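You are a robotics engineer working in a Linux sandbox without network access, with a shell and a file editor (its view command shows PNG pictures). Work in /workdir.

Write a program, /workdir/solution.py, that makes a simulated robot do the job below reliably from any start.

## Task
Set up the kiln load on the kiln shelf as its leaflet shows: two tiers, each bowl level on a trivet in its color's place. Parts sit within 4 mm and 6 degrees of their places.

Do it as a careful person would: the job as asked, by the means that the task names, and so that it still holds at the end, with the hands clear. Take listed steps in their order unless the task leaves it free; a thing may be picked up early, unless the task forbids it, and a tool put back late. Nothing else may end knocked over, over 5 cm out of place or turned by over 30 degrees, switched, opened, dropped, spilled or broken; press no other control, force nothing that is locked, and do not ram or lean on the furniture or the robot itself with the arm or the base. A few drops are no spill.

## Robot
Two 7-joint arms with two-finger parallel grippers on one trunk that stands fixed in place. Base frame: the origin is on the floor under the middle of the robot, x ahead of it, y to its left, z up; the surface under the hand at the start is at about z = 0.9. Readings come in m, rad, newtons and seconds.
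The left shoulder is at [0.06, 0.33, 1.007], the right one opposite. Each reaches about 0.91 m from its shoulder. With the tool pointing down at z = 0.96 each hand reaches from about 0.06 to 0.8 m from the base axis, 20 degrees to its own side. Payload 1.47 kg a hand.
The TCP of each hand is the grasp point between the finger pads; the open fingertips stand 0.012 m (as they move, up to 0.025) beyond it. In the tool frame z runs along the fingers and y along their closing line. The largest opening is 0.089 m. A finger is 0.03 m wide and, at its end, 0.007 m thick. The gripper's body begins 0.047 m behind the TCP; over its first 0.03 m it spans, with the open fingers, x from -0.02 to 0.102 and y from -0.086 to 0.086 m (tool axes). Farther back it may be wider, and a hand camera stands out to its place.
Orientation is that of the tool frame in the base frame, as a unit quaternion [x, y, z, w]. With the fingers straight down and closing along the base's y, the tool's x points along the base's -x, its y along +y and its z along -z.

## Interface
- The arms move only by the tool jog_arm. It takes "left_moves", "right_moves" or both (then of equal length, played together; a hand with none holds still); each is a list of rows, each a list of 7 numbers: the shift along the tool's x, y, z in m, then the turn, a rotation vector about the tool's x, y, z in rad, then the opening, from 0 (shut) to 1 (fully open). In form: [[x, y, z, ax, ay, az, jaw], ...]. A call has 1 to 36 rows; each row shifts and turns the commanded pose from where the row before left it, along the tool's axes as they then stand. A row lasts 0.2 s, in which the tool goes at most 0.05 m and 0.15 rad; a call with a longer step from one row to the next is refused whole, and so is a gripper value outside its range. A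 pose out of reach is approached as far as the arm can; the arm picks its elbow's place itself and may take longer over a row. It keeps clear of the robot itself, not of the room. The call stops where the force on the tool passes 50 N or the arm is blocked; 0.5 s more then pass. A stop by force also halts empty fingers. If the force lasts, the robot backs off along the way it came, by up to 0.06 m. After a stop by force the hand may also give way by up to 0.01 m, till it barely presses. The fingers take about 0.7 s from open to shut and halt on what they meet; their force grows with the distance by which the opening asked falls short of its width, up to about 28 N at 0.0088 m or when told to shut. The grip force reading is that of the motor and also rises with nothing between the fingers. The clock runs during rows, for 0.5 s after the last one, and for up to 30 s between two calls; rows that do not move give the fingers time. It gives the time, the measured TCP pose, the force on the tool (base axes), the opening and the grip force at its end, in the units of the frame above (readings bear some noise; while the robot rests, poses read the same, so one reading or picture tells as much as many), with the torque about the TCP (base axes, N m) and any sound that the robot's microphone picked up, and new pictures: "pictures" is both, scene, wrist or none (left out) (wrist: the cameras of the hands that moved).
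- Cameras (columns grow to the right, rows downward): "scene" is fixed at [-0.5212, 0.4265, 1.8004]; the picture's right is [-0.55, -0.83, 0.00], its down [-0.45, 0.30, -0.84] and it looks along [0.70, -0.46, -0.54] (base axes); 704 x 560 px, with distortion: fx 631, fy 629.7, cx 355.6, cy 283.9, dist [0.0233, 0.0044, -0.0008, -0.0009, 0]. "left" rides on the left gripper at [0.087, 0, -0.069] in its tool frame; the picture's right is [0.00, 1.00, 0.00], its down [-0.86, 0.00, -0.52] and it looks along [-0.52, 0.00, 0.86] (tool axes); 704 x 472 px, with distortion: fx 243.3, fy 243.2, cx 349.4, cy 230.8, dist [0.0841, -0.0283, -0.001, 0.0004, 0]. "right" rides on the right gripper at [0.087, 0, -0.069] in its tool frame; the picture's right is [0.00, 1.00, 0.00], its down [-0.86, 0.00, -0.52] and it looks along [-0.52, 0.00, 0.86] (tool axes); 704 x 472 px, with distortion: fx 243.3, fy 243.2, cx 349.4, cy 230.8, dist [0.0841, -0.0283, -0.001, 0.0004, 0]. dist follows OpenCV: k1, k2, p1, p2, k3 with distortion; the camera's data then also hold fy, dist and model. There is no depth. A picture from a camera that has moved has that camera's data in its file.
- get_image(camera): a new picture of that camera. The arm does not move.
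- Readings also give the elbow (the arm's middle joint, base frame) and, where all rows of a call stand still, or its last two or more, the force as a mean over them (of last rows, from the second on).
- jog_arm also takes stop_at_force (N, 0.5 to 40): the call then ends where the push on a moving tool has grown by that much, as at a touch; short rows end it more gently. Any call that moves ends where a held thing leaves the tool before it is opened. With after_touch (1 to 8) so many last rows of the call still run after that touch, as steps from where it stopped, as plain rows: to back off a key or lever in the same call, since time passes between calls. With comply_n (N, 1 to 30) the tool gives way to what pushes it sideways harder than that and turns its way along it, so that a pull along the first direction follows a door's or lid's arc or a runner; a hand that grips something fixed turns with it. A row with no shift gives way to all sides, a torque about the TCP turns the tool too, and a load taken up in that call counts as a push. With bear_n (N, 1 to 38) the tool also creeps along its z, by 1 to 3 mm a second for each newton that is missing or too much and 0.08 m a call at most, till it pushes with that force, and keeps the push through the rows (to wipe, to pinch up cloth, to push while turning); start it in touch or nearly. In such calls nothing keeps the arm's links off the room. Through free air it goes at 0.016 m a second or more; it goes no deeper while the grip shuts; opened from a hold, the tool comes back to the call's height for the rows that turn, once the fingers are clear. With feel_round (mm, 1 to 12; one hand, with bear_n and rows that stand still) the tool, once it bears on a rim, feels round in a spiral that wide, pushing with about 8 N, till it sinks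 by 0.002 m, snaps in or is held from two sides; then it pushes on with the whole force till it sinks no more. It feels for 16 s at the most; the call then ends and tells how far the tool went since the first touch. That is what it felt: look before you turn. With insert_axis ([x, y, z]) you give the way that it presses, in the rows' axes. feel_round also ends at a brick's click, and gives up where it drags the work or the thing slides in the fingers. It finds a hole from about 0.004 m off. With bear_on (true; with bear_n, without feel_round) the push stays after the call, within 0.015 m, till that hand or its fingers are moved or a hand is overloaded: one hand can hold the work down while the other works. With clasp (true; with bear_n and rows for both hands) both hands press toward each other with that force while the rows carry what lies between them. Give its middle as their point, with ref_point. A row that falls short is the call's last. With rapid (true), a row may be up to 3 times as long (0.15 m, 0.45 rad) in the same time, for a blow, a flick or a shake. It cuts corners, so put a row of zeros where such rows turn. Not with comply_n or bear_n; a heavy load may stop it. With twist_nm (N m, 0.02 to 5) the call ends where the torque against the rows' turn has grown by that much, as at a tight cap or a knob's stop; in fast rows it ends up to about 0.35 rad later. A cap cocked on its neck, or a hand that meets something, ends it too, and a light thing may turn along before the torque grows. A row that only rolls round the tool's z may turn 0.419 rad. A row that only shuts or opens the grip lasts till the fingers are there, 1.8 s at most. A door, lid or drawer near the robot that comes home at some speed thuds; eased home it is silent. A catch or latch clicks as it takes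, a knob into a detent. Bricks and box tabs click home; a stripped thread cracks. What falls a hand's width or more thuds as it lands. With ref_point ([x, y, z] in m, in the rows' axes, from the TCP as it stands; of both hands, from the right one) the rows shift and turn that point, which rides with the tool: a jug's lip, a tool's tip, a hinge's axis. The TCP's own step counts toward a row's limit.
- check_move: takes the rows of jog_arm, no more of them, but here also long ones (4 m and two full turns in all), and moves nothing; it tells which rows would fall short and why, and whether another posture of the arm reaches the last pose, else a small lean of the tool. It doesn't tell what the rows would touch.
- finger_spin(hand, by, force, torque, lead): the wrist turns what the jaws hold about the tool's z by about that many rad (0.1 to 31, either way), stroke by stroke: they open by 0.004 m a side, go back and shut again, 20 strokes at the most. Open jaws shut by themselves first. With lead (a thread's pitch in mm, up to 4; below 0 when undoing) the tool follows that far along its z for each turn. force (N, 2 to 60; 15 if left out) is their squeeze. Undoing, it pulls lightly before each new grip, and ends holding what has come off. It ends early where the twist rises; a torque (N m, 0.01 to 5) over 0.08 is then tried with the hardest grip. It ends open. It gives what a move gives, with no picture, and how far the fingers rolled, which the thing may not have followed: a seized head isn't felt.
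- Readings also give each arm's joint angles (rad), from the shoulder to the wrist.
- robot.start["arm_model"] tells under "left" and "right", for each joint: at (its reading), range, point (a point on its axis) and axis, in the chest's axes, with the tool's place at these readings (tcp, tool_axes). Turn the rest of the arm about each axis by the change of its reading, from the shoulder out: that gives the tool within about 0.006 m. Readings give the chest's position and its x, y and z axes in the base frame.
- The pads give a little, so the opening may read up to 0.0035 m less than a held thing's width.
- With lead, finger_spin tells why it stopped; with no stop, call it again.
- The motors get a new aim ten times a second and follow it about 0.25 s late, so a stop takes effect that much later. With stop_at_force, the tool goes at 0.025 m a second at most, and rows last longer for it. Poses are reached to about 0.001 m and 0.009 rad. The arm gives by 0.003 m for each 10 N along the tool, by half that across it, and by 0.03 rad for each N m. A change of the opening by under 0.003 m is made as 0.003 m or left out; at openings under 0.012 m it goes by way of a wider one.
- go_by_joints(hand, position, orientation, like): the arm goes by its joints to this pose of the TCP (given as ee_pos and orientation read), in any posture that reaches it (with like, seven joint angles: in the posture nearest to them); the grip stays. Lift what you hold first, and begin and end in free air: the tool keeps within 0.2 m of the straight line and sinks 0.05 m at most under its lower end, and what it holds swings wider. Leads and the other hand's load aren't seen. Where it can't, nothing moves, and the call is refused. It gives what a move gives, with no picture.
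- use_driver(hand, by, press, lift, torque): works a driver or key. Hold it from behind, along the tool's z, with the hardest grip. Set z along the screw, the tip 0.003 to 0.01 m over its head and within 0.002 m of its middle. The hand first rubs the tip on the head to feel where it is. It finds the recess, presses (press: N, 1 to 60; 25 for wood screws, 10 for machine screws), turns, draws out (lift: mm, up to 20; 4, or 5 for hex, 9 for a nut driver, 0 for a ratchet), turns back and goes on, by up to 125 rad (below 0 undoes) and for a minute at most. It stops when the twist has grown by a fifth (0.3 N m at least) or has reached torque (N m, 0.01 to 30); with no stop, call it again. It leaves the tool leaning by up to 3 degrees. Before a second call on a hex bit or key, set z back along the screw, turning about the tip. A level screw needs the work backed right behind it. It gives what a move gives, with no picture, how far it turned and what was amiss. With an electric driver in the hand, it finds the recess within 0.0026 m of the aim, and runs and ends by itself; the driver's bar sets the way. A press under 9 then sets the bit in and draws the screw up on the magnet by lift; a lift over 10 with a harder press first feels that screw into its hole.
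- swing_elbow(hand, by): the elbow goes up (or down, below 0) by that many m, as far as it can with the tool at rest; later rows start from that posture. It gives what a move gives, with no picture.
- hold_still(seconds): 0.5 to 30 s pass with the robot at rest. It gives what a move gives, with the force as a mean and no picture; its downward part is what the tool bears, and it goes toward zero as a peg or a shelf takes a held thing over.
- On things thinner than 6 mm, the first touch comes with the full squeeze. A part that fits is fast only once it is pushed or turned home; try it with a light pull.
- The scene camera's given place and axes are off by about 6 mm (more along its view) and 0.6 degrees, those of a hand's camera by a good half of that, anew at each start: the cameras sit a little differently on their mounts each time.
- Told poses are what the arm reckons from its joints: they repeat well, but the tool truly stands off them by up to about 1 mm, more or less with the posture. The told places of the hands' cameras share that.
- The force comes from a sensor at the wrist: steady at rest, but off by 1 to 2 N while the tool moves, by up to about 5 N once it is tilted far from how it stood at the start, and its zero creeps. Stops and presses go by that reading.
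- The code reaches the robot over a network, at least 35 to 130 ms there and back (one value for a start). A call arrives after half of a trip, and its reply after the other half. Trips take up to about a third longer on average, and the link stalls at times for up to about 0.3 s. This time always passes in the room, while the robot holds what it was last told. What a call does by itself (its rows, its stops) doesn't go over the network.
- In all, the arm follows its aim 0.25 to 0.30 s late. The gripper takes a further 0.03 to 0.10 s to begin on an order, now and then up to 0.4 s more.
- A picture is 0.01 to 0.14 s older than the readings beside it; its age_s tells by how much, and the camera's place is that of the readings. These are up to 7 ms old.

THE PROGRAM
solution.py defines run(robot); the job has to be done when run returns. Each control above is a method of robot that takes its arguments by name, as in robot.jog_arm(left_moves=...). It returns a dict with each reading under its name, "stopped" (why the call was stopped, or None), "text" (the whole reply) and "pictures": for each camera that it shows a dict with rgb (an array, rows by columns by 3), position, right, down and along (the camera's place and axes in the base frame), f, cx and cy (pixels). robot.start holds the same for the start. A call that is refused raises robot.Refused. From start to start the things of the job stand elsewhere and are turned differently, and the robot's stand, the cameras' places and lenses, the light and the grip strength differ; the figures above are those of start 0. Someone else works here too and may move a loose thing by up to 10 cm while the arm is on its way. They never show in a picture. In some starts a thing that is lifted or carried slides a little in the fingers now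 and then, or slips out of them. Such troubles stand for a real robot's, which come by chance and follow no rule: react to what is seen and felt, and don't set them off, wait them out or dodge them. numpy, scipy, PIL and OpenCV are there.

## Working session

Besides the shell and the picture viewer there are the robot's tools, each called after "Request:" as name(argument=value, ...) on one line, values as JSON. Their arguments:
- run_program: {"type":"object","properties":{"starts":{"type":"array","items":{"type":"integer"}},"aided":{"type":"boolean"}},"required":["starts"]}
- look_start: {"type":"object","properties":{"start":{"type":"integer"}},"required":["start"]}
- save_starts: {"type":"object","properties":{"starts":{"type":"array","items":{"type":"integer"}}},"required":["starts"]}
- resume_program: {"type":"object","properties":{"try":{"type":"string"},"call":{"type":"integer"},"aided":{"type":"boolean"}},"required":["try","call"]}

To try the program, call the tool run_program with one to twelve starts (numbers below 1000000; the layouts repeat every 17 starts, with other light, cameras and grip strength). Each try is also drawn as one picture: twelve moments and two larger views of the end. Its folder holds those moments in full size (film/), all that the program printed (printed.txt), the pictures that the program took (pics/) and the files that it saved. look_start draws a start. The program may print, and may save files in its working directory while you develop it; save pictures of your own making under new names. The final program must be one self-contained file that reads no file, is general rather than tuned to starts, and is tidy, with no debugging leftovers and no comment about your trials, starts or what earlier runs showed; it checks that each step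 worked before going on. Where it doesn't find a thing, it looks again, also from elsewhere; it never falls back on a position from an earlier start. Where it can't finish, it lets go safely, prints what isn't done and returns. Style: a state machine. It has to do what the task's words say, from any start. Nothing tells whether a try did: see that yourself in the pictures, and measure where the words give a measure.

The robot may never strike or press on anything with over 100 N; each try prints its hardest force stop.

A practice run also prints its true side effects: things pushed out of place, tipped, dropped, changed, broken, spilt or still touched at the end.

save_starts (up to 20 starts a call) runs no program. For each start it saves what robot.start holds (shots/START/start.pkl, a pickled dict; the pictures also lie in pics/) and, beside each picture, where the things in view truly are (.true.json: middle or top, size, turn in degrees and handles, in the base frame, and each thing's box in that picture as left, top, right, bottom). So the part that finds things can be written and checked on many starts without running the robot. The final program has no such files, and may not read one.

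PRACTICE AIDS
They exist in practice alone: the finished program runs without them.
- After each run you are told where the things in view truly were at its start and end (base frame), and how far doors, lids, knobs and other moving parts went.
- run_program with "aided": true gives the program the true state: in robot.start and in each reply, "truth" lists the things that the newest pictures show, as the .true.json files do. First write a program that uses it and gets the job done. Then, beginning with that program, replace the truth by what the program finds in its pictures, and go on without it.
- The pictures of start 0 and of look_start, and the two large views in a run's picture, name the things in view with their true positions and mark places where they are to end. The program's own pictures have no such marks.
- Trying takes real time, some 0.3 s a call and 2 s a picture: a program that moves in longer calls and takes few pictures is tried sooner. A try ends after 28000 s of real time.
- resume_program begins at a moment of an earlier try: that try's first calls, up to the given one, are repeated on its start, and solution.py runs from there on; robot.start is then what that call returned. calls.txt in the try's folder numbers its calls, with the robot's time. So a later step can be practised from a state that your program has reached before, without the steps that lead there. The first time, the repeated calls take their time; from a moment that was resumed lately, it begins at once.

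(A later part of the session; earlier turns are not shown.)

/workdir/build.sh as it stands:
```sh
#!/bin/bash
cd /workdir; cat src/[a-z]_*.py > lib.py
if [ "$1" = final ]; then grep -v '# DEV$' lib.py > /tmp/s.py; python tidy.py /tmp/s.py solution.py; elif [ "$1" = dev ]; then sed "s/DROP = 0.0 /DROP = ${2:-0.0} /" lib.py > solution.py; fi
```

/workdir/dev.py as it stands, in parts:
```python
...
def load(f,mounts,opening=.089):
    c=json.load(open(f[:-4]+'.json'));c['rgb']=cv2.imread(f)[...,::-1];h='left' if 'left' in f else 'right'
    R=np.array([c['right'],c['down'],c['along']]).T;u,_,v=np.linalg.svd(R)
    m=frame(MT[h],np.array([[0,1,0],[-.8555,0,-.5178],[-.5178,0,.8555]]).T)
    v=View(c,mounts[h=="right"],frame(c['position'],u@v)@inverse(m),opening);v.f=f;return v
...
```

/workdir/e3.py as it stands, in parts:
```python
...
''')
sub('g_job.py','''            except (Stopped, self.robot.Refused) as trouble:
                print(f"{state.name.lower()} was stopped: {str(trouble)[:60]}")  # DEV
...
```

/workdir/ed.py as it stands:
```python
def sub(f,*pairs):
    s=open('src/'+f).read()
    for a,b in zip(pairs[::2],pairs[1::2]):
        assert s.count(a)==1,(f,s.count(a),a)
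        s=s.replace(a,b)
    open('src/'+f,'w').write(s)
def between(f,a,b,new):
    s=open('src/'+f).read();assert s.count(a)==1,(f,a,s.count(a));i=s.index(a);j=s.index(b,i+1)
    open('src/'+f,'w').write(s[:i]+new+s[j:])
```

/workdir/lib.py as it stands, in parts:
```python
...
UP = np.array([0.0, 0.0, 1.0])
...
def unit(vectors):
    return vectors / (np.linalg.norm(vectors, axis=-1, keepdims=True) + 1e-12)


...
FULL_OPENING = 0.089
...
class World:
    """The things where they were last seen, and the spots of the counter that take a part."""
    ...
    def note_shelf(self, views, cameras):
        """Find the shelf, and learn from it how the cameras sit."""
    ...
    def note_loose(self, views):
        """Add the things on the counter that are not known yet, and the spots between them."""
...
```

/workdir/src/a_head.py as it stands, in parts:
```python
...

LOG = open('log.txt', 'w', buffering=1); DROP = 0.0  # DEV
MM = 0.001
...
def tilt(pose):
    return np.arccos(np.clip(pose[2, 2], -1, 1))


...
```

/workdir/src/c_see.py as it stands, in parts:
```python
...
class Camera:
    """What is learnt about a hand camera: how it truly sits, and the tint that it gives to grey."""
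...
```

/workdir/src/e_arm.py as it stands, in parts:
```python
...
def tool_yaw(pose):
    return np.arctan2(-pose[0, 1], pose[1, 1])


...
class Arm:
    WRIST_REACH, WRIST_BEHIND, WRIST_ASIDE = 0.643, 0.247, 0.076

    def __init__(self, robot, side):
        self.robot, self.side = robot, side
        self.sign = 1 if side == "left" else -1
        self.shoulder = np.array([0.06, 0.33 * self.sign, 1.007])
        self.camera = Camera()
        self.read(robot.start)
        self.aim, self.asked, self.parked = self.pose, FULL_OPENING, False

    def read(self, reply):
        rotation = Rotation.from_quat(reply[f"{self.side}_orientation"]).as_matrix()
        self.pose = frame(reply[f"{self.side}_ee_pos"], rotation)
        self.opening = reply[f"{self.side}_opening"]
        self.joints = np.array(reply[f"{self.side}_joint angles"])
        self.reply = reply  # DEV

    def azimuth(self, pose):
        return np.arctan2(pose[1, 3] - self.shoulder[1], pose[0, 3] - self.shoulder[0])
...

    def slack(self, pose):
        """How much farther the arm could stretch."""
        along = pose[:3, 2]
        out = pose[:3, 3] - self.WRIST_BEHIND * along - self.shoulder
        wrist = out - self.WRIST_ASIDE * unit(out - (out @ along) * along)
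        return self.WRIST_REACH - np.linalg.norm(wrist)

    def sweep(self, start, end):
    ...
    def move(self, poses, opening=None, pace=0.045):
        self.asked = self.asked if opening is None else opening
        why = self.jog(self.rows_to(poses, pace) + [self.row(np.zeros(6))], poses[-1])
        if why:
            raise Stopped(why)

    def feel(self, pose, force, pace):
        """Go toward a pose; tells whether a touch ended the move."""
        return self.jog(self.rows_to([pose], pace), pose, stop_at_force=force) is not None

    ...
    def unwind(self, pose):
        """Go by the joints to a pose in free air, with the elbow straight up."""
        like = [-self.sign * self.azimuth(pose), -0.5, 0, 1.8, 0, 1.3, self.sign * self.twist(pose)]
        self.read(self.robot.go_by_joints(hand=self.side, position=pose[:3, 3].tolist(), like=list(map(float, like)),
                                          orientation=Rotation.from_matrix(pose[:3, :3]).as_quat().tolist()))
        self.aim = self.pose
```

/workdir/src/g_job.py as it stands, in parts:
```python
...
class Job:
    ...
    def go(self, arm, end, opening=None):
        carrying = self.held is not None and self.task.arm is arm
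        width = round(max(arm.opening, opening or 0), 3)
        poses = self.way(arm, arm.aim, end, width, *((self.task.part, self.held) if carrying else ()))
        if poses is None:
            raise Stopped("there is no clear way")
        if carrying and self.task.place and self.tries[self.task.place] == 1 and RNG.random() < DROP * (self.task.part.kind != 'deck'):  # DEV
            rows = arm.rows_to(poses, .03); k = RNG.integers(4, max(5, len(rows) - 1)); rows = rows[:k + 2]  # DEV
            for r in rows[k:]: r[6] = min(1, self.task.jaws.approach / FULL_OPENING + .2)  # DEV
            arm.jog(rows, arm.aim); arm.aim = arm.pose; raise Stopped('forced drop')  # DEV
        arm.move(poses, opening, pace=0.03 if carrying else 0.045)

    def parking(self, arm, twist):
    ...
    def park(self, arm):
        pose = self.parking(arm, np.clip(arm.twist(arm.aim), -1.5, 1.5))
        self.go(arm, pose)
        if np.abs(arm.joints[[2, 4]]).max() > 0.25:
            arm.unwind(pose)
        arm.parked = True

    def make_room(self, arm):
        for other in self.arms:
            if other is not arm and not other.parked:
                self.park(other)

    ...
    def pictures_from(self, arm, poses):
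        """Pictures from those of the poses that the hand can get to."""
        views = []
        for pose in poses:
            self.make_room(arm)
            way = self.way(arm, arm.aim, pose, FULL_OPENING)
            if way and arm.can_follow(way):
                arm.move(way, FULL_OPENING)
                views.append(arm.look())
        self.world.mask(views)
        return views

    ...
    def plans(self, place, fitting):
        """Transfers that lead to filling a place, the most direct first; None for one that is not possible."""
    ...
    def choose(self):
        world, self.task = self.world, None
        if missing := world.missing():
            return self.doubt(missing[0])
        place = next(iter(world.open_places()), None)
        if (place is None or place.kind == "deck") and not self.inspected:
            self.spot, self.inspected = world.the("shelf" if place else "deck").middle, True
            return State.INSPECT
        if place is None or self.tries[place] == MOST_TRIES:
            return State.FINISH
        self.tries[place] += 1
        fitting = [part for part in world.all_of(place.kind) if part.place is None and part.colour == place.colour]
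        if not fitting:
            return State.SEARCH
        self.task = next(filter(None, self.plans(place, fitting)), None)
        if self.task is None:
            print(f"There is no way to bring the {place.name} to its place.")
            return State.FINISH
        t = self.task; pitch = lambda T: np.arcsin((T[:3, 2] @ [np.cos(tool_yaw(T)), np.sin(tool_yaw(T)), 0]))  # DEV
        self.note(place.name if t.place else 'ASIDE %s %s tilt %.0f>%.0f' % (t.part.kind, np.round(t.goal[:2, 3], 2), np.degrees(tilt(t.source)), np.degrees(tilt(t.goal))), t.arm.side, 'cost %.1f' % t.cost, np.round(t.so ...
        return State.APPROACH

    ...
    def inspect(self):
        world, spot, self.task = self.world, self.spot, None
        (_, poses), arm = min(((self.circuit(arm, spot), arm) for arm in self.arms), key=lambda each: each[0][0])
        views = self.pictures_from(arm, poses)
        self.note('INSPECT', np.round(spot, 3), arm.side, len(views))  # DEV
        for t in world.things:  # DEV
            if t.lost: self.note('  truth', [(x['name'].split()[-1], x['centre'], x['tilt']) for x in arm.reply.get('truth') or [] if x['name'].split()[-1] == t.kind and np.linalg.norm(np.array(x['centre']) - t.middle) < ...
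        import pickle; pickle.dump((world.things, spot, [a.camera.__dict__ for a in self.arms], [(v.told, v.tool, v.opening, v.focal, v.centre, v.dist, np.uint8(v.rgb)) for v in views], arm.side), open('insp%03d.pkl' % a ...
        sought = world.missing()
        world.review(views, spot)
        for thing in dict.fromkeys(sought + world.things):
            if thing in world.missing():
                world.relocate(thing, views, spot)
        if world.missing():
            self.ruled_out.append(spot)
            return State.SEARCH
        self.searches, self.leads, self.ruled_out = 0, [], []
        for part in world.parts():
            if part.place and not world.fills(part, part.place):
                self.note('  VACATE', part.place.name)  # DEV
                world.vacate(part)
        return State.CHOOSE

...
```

```bash
cd /workdir && python - <<'E'
from ed import *
sub('e_arm.py','''        self.reply = reply  # DEV
''','''        self.reply = reply  # DEV
        print('%.1f' % reply['t'], self.side, *np.round(self.pose[:3, 3], 3), '|', *reply[self.side + '_elbow'], '|', *self.joints, '| %.2f %.2f' % (tool_yaw(self.pose), np.pi - tilt(self.pose)), file=ELB)  # DEV
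''')
sub('a_head.py','''DROP = 0.0  # DEV''','''DROP = 0.0 ; ELB = open('elbow.txt', 'w', buffering=1)  # DEV''')
E
./build.sh dev; cat > t46.py <<'E'
from dev import *
for run in sorted(glob.glob('runs/02[0-2]_start*'))[int(sys.argv[1])::2]:
    C=[Camera(),Camera()];vs=[load(f,C) for f in sorted(glob.glob(run+'/pics/*t.png'))[2:23]]
    w=World();w.note_shelf(vs,C);w.note_loose(vs);print(run[5:],len(w.things),len(w.spots),end='; ')
E
(python t46.py 0 & python t46.py 1; wait)
```

```text
020_start11905 22 69; 020_start5101 22 165; 020_start8503 22 77; 021_start4 22 100; 021_start6 22 112; 022_start22107 22 102; 022_start25509 22 194; 022_start28911 22 114; 022_start32313 22 74; 020_start10204 22 109; 020_start3400 22 156; 020_start6802 22 126; 021_start1 22 168; 021_start5 22 76; 022_start20406 22 113; 022_start23808 22 171; 022_start27210 22 139; 022_start30612 22 147; 022_start34014 22 81; 
```

Request:
run_program(starts=[23808], aided=true)

```text
start 23808: the program ran to its end; ended at 632 s after 437 calls; force stops 0; side effects: none; picture: runs/023_start23808/film.png
truly, at the start (base frame, m): kiln shelf middle [0.415, 0.005, 0.907], turned -90.0 degrees; kiln post middle [0.436, 0.178, 0.927], turned -172.0 degrees; kiln post middle [0.287, -0.098, 0.927], turned -122.0 degrees; kiln post middle [0.581, 0.05, 0.927], turned -62.0 degrees; kiln post middle [0.593, -0.055, 0.927], turned -122.0 degrees; steel deck middle [0.5, -0.21, 0.92], turned -90.0 degrees; wing trivet middle [0.266, 0.02, 0.91], turned 77.0 degrees; red enamel bowl middle [0.524, -0.467, 0.91], turned 160.0 degrees; wing trivet middle [0.377, 0.182, 0.91], turned 89.0 degrees; yellow enamel bowl middle [0.601, -0.423, 0.91], turned -40.0 degrees; wing trivet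 middle [0.559, 0.119, 0.91], turned -104.0 degrees; green enamel bowl middle [0.421, -0.363, 0.91], turned -81.0 degrees; wing trivet middle [0.514, 0.236, 0.91], turned -156.0 degrees; blue enamel bowl middle [0.523, -0.368, 0.91], turned -32.0 degrees; wing trivet middle [0.311, 0.434, 0.91], turned -84.0 degrees; orange enamel bowl middle [0.622, -0.52, 0.91], turned 107.0 degrees
truly, at the end (base frame, m): kiln shelf middle [0.415, 0.005, 0.907], turned -90.0 degrees; kiln post middle [0.343, 0.076, 0.936], turned -171.0 degrees; kiln post middle [0.486, -0.066, 0.936], turned -137.0 degrees; kiln post middle [0.342, -0.067, 0.936], turned -61.0 degrees; kiln post middle [0.486, 0.077, 0.936], turned -107.0 degrees; steel deck middle [0.415, 0.005, 0.975], turned -90.0 degrees; wing trivet middle [0.445, -0.023, 0.921], turned 30.0 degrees; wing trivet middle [0.379, -0.032, 0.921], turned 150.0 degrees; yellow enamel bowl middle [0.448, -0.028, 0.929], turned 19.0 degrees; wing trivet middle [0.39, -0.043, 0.975], turned 150.0 degrees; blue enamel bowl middle [0.381, -0.028, 0.929], turned 27.0 degrees; wing trivet middle [0.47, 0.006, 0.975], turned -89.0 degrees; orange enamel bowl middle [0.462, 0.006, 0.983], turned -175.0 degrees; purple enamel bowl middle [0.39, 0.046, 0.983], turned -25.0 degrees; wing trivet middle [0.388, 0.051, 0.975], turned 31.0 degrees; white enamel bowl middle [0.391, -0.037, 0.983], turned -38.0 degrees
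The kiln load is set up.
```

```bash
cd /workdir && grep "cost\|INSPECT" runs/023_start23808/log.txt | cut -c1-110; awk '$1>376' runs/023_start23808/elbow.txt | awk '{k=$2 int($1/3)} k!=p{print} {p=k}' | cut -c1-130 | grep left | head -70; awk '$2>519 && $2<560' runs/022_start23808/calls.txt | awk '{printf "%s:%s:%s ", $1,$2,$4}'
```

```text
   78 trivet for the red bowl right cost 0.1 [0.306 0.165] pitch -0.00 -0.00
  124 INSPECT [0.447 0.038 0.921] right 4
  124 trivet for the yellow bowl right cost 0.2 [0.27  0.018] pitch 0.00 0.00
  149 trivet for the green bowl right cost 0.1 [0.552 0.121] pitch 0.00 0.00
  170 trivet for the blue bowl right cost 0.2 [0.382 0.182] pitch -0.00 0.00
  191 red bowl right cost 0.5 [ 0.523 -0.467] pitch -0.00 -0.00
  216 yellow bowl right cost 1.3 [ 0.6   -0.423] pitch -0.00 -0.00
  241 green bowl right cost 0.6 [ 0.419 -0.363] pitch 0.00 -0.00
  271 blue bowl right cost 0.8 [ 0.522 -0.368] pitch -0.00 -0.00
  296 back left post right cost 0.1 [ 0.592 -0.056] pitch -0.00 0.00
  320 back right post right cost 0.0 [ 0.286 -0.099] pitch 0.00 0.00
  355 front left post right cost 0.1 [0.435 0.177] pitch -0.00 -0.00
  376 front right post right cost 0.3 [0.58 0.05] pitch -0.15 -0.15
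  414 INSPECT [0.414 0.004 0.907] right 4
  414 deck right cost 0.1 [ 0.499 -0.211] pitch -0.00 -0.00
  443 trivet for the orange bowl left cost 0.4 [0.304 0.433] pitch 0.00 0.00
  466 trivet for the purple bowl left cost 0.3 [0.595 0.205] pitch -0.00 -0.00
  489 trivet for the white bowl left cost 2.1 [0.511 0.241] pitch 0.45 0.45
  519 orange bowl right cost 0.6 [ 0.622 -0.52 ] pitch -0.00 -0.00
  561 INSPECT [0.462 0.005 0.983] right 4
  561 purple bowl right cost 0.0 [ 0.439 -0.44 ] pitch 0.00 -0.00
  586 white bowl right cost 0.1 [ 0.639 -0.208] pitch 0.00 0.00
  625 INSPECT [0.414 0.004 0.96 ] right 4
446.8 left 0.296 0.414 0.963 | -0.104 0.2732 1.2489 | -0.337 -0.801 -0.007 2.704 -0.002 1.243 0.801 | -2.00 0.00
447.8 left 0.297 0.413 0.955 | -0.1049 0.272 1.2481 | -0.337 -0.803 0.003 2.73 -0.005 1.211 0.81 | -2.00 0.01
450.9 left 0.296 0.414 0.929 | -0.0979 0.275 1.2531 | -0.335 -0.775 -0.007 2.789 -0.002 1.131 0.796 | -2.01 0.00
456.6 left 0.454 -0.013 1.02 | 0.1569 0.2951 1.2861 | -0.045 0.209 0.845 1.709 -0.161 1.292 1.901 | -2.07 0.00
460.8 left 0.453 -0.014 1.001 | 0.1609 0.2951 1.2848 | -0.038 0.225 0.836 1.747 -0.171 1.25 1.913 | -2.07 0.00
463.8 left 0.453 -0.014 0.994 | 0.1619 0.2951 1.2839 | -0.035 0.229 0.833 1.763 -0.176 1.23 1.906 | -2.08 0.00
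466.3 left 0.453 -0.013 1.03 | 0.157 0.294 1.2859 | -0.031 0.209 0.833 1.679 -0.155 1.326 1.892 | -2.08 0.00
472.3 left 0.596 0.225 0.963 | 0.202 0.378 1.264 | -0.613 0.407 0.951 1.714 -0.346 1.208 -1.223 | 1.49 0.01
475.1 left 0.597 0.227 0.928 | 0.2103 0.3819 1.2587 | -0.602 0.438 0.925 1.778 -0.386 1.119 -1.218 | 1.47 0.00
480.2 left 0.379 0.062 1.019 | -0.0099 0.2389 1.2821 | -0.518 -0.461 1.026 2.094 0.407 1.318 -0.681 | 2.11 0.00
484.5 left 0.38 0.064 1.001 | -0.0099 0.2359 1.281 | -0.532 -0.463 1.052 2.138 0.422 1.271 -0.695 | 2.11 0.00
486.7 left 0.38 0.064 0.996 | -0.011 0.2358 1.28 | -0.531 -0.466 1.058 2.152 0.422 1.253 -0.693 | 2.11 0.01
489.3 left 0.38 0.064 1.032 | -0.0122 0.2382 1.2811 | -0.515 -0.469 1.005 2.068 0.401 1.349 -0.684 | 2.11 0.01
492.6 left 0.501 0.242 0.968 | 0.1911 0.1889 1.234 | -2.063 -0.625 1.943 1.58 0.449 1.782 -0.309 | 3.02 0.46
495.5 left 0.499 0.243 0.932 | 0.1919 0.1851 1.2312 | -2.058 -0.635 1.97 1.667 0.471 1.688 -0.314 | 3.03 0.45
500.9 left 0.385 -0.029 1.022 | 0.116 0.138 1.2279 | -1.635 -0.623 2.162 1.26 0.312 1.922 -0.454 | 2.13 0.46
502.2 left 0.386 -0.028 1.019 | 0.1138 0.14 1.2291 | -1.623 -0.616 2.159 1.285 0.309 1.901 -0.461 | 2.12 0.45
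505.3 left 0.386 -0.028 1.005 | 0.113 0.1359 1.2271 | -1.618 -0.63 2.157 1.314 0.319 1.874 -0.457 | 2.13 0.46
507.8 left 0.387 -0.028 0.999 | 0.112 0.135 1.226 | -1.614 -0.634 2.155 1.326 0.323 1.862 -0.459 | 2.13 0.46
510.3 left 0.387 -0.028 1.034 | 0.118 0.137 1.226 | -1.644 -0.635 2.147 1.215 0.319 1.962 -0.471 | 2.12 0.46
515.4 left 0.302 0.521 1.138 | -0.0571 0.5439 1.1778 | -2.21 1.091 2.44 1.963 -0.693 2.03 0.681 | -2.66 0.01
519.1 left 0.3 0.52 1.14 | -0.0269 0.2657 1.2849 | -0.644 -0.546 -0.017 2.046 -0.009 1.639 -0.173 | -2.66 0.01
353:519.6:jog_arm 354:519.6:get_image 355:524.4:check_move 356:526.9:jog_arm 357:527.0:get_image 358:528.0:jog_arm 359:529.7:jog_arm 360:530.9:jog_arm 361:531.0:get_image 362:534.1:jog_arm 363:534.2:get_image 364:535.2:jog_arm 365:536.1:jog_arm 366:538.1:jog_arm 367:540.6:jog_arm 368:541.8:jog_arm 369:543.1:jog_arm 370:543.2:check_move 371:545.4:jog_arm 372:545.4:get_image 373:545.5:check_move 374:549.1:jog_arm 375:549.1:get_image 376:549.2:check_move 377:552.7:jog_arm 378:552.8:get_image 379:552.8:check_move 380:556.6:jog_arm 381:557.6:jog_arm 
```

```bash
cd /workdir && awk '{z=$9; if(!($2 in m)||z<m[$2]){m[$2]=z;l[$2]=$0}} END{for(k in m)print l[k]}' runs/023_start23808/elbow.txt; awk '$2=="right"{k=int($1/20)} $2=="right"&&k!=p{print $1,$7,$8,$9,"j",$11,$12,$13,$15; p=k}' runs/023_start23808/elbow.txt | tr '\n' ';'; cat > solution.py <<'E'
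def run(robot):
    def show(tag, r):
        print(tag, r['left_ee_pos'], r['left_orientation'], 'elbow', r['left_elbow'], r['left_joint angles'], 't', r['t'])
    show('before', robot.hold_still(seconds=0.5))
    for _ in range(2):
        r = robot.swing_elbow(hand='left', by=0.3)
        show('swung', r); print(r['text'][:300], r['stopped'])
E
```

```text
515.4 left 0.302 0.521 1.138 | -0.0571 0.5439 1.1778 | -2.21 1.091 2.44 1.963 -0.693 2.03 0.681 | -2.66 0.01
155.5 right 0.538 0.106 0.929 | 0.221 -0.1792 1.2059 | 0.764 0.66 -0.037 1.222 0.023 1.26 -0.059 | -2.36 0.00
47.5 0.1791 -0.443 1.2549 j -0.775 0.407 0.038 -0.014;61.0 0.001 -0.3162 1.298 j 0.136 -0.353 0.433 0.023;93.5 0.1629 -0.2169 1.263 j 0.668 0.375 0.501 -0.195;101.2 0.1711 -0.2611 1.2749 j 0.407 0.284 0.37 -0.113;120.0 0.158 -0.2518 1.2771 j 0.621 0.258 0.126 -0.031;140.4 0.105 -0.295 1.2989 j 0.73 0.016 -0.086 0.003;160.5 0.0941 -0.2919 1.3003 j 0.799 -0.003 0.047 0.0;181.6 0.0649 -0.3232 1.3049 j 0.709 -0.15 0.033 0.005;200.7 0.1421 -0.3361 1.293 j 0.326 0.117 -0.646 0.087;222.0 0.1929 -0.3139 1.2731 j 0.339 0.311 -0.6 0.187;241.2 0.1161 -0.2852 1.296 j 0.744 0.066 -0.091 0.0;261.0 0.1122 -0.2819 1.2959 j 0.412 0.068 0.461 -0.03;280.5 0.1191 -0.334 1.2992 j 0.117 0.024 -0.209 0.003;302.3 0.2119 -0.2521 1.251 j 0.471 0.435 0.009 -0.003;323.9 -0.0248 -0.386 1.287 j 0.649 -0.524 0.127 0.07;340.8 0.1271 -0.2901 1.294 j 0.506 0.089 0.047 -0.009;360.4 0.2011 -0.1789 1.2221 j 0.747 0.593 0.284 -0.159;380.7 0.219 -0.233 1.239 j 0.522 0.499 0.103 0.051;403.1 0.0891 -0.2991 1.302 j 0.74 -0.033 0.054 0.003;421.2 0.106 -0.319 1.3012 j 0.469 -0.019 -0.204 0.003;441.5 -0.0821 -0.39 1.2611 j 0.225 -0.691 -0.543 -0.339;526.9 0.2211 -0.386 1.251 j -0.337 0.435 0.003 -0.002;541.3 0.1531 -0.283 1.2861 j 0.215 0.195 0.524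 -0.098;560.8 0.1259 -0.283 1.2941 j 0.522 0.098 0.147 -0.012;580.4 0.114 -0.2771 1.295 j 0.59 0.082 0.281 -0.021;600.5 0.0592 -0.312 1.3039 j 0.365 -0.15 0.332 0.051;621.2 0.1231 -0.281 1.294 j 0.511 0.096 0.223 -0.023;
```

Request:
resume_program(try="022_start23808", call=378)

```text
start 23808: the program ran to its end; ended at 557 s after 3 calls; force stops 0; side effects: none; picture: runs/024_start23808/film.png
truly, at the start (base frame, m): kiln shelf middle [0.415, 0.005, 0.907], turned -90.0 degrees; kiln post middle [0.436, 0.178, 0.927], turned -172.0 degrees; kiln post middle [0.287, -0.098, 0.927], turned -122.0 degrees; kiln post middle [0.581, 0.05, 0.927], turned -62.0 degrees; kiln post middle [0.593, -0.055, 0.927], turned -122.0 degrees; steel deck middle [0.5, -0.21, 0.92], turned -90.0 degrees; wing trivet middle [0.266, 0.02, 0.91], turned 77.0 degrees; red enamel bowl middle [0.524, -0.467, 0.91], turned 160.0 degrees; wing trivet middle [0.377, 0.182, 0.91], turned 89.0 degrees; yellow enamel bowl middle [0.601, -0.423, 0.91], turned -40.0 degrees; wing trivet middle [0.559, 0.119, 0.91], turned -104.0 degrees; green enamel bowl middle [0.421, -0.363, 0.91], turned -81.0 degrees; wing trivet middle [0.514, 0.236, 0.91], turned -156.0 degrees; blue enamel bowl middle [0.523, -0.368, 0.91], turned -32.0 degrees; wing trivet middle [0.311, 0.434, 0.91], turned -84.0 degrees; orange enamel bowl middle [0.622, -0.52, 0.91], turned 107.0 degrees
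truly, at the end (base frame, m): kiln shelf middle [0.415, 0.005, 0.907], turned -90.0 degrees; kiln post middle [0.343, 0.077, 0.936], turned -172.0 degrees; kiln post middle [0.486, 0.076, 0.936], turned -120.0 degrees; kiln post middle [0.343, -0.066, 0.936], turned -47.0 degrees; steel deck middle [0.415, 0.005, 0.975], turned -90.0 degrees; wing trivet middle [0.268, 0.015, 0.91], turned 135.0 degrees; wing trivet middle [0.469, 0.005, 0.975], turned -90.0 degrees; orange enamel bowl middle [0.622, -0.52, 0.91], turned 107.0 degrees; purple enamel bowl middle [0.44, -0.44, 0.91], turned -100.0 degrees; wing trivet middle [0.388, 0.05, 0.975], turned 30.0 degrees; white enamel bowl middle [0.64, -0.208, 0.91], turned -83.0 degrees; firing fork middle [0.32, -0.385, 0.911], turned -86.0 degrees; firebrick scrap middle [0.52, -0.542, 0.902], turned -70.0 degrees; trivet middle [0.377, -0.79, 0.959], turned -90.0 degrees; firing rack middle [0.37, -0.79, 0.942], turned -90.0 degrees; settling jar lid middle [0.42, 0.3, 1.02], turned -90.0 degrees
before [0.265, -0.0072, 1.05] [-0.629, 0.778, 0.001, 0.0] elbow [0.29, 0.3989, 1.1819] [-0.476, 1.026, 2.129, 2.019, -0.829, 1.756, -0.007] t 553.8
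swung [0.2642, -0.0071, 1.0498] [-0.629, 0.778, 0.001, 0.0] elbow [0.103, 0.388, 1.2959] [-1.37, 0.368, 2.513, 2.093, -0.216, 1.358, -0.56] t 555.5
t: 555.5
left_ee_pos: [0.2642, -0.0071, 1.0498]
left_orientation: [-0.629, 0.778, 0.001, 0.0]
left_wrist_force: [-0.3, -0.2, 0.2]
left_ft_torque: [0.04, -0.04, 0.01]
left_opening: 0.0888
left_grip_force: 0.0
left_joint angles: [-1.37, 0.368, 2.513, 2.093, -0.216, 1.358, -0.56]
left_elbow: [0.103, 0. None
swung [0.2645, -0.007, 1.0499] [-0.629, 0.777, 0.002, 0.0] elbow [0.0661, 0.3699, 1.3019] [-1.794, 0.3, 2.862, 2.096, -0.082, 1.337, -0.681] t 556.6
t: 556.6
left_ee_pos: [0.2645, -0.007, 1.0499]
left_orientation: [-0.629, 0.777, 0.002, 0.0]
left_wrist_force: [0.1, 0.3, -0.2]
left_ft_torque: [-0.04, 0.01, 0.01]
left_opening: 0.0888
left_grip_force: 0.2
left_joint angles: [-1.794, 0.3, 2.862, 2.096, -0.082, 1.337, -0.681]
left_elbow: [0.0661, 0.3 None
```

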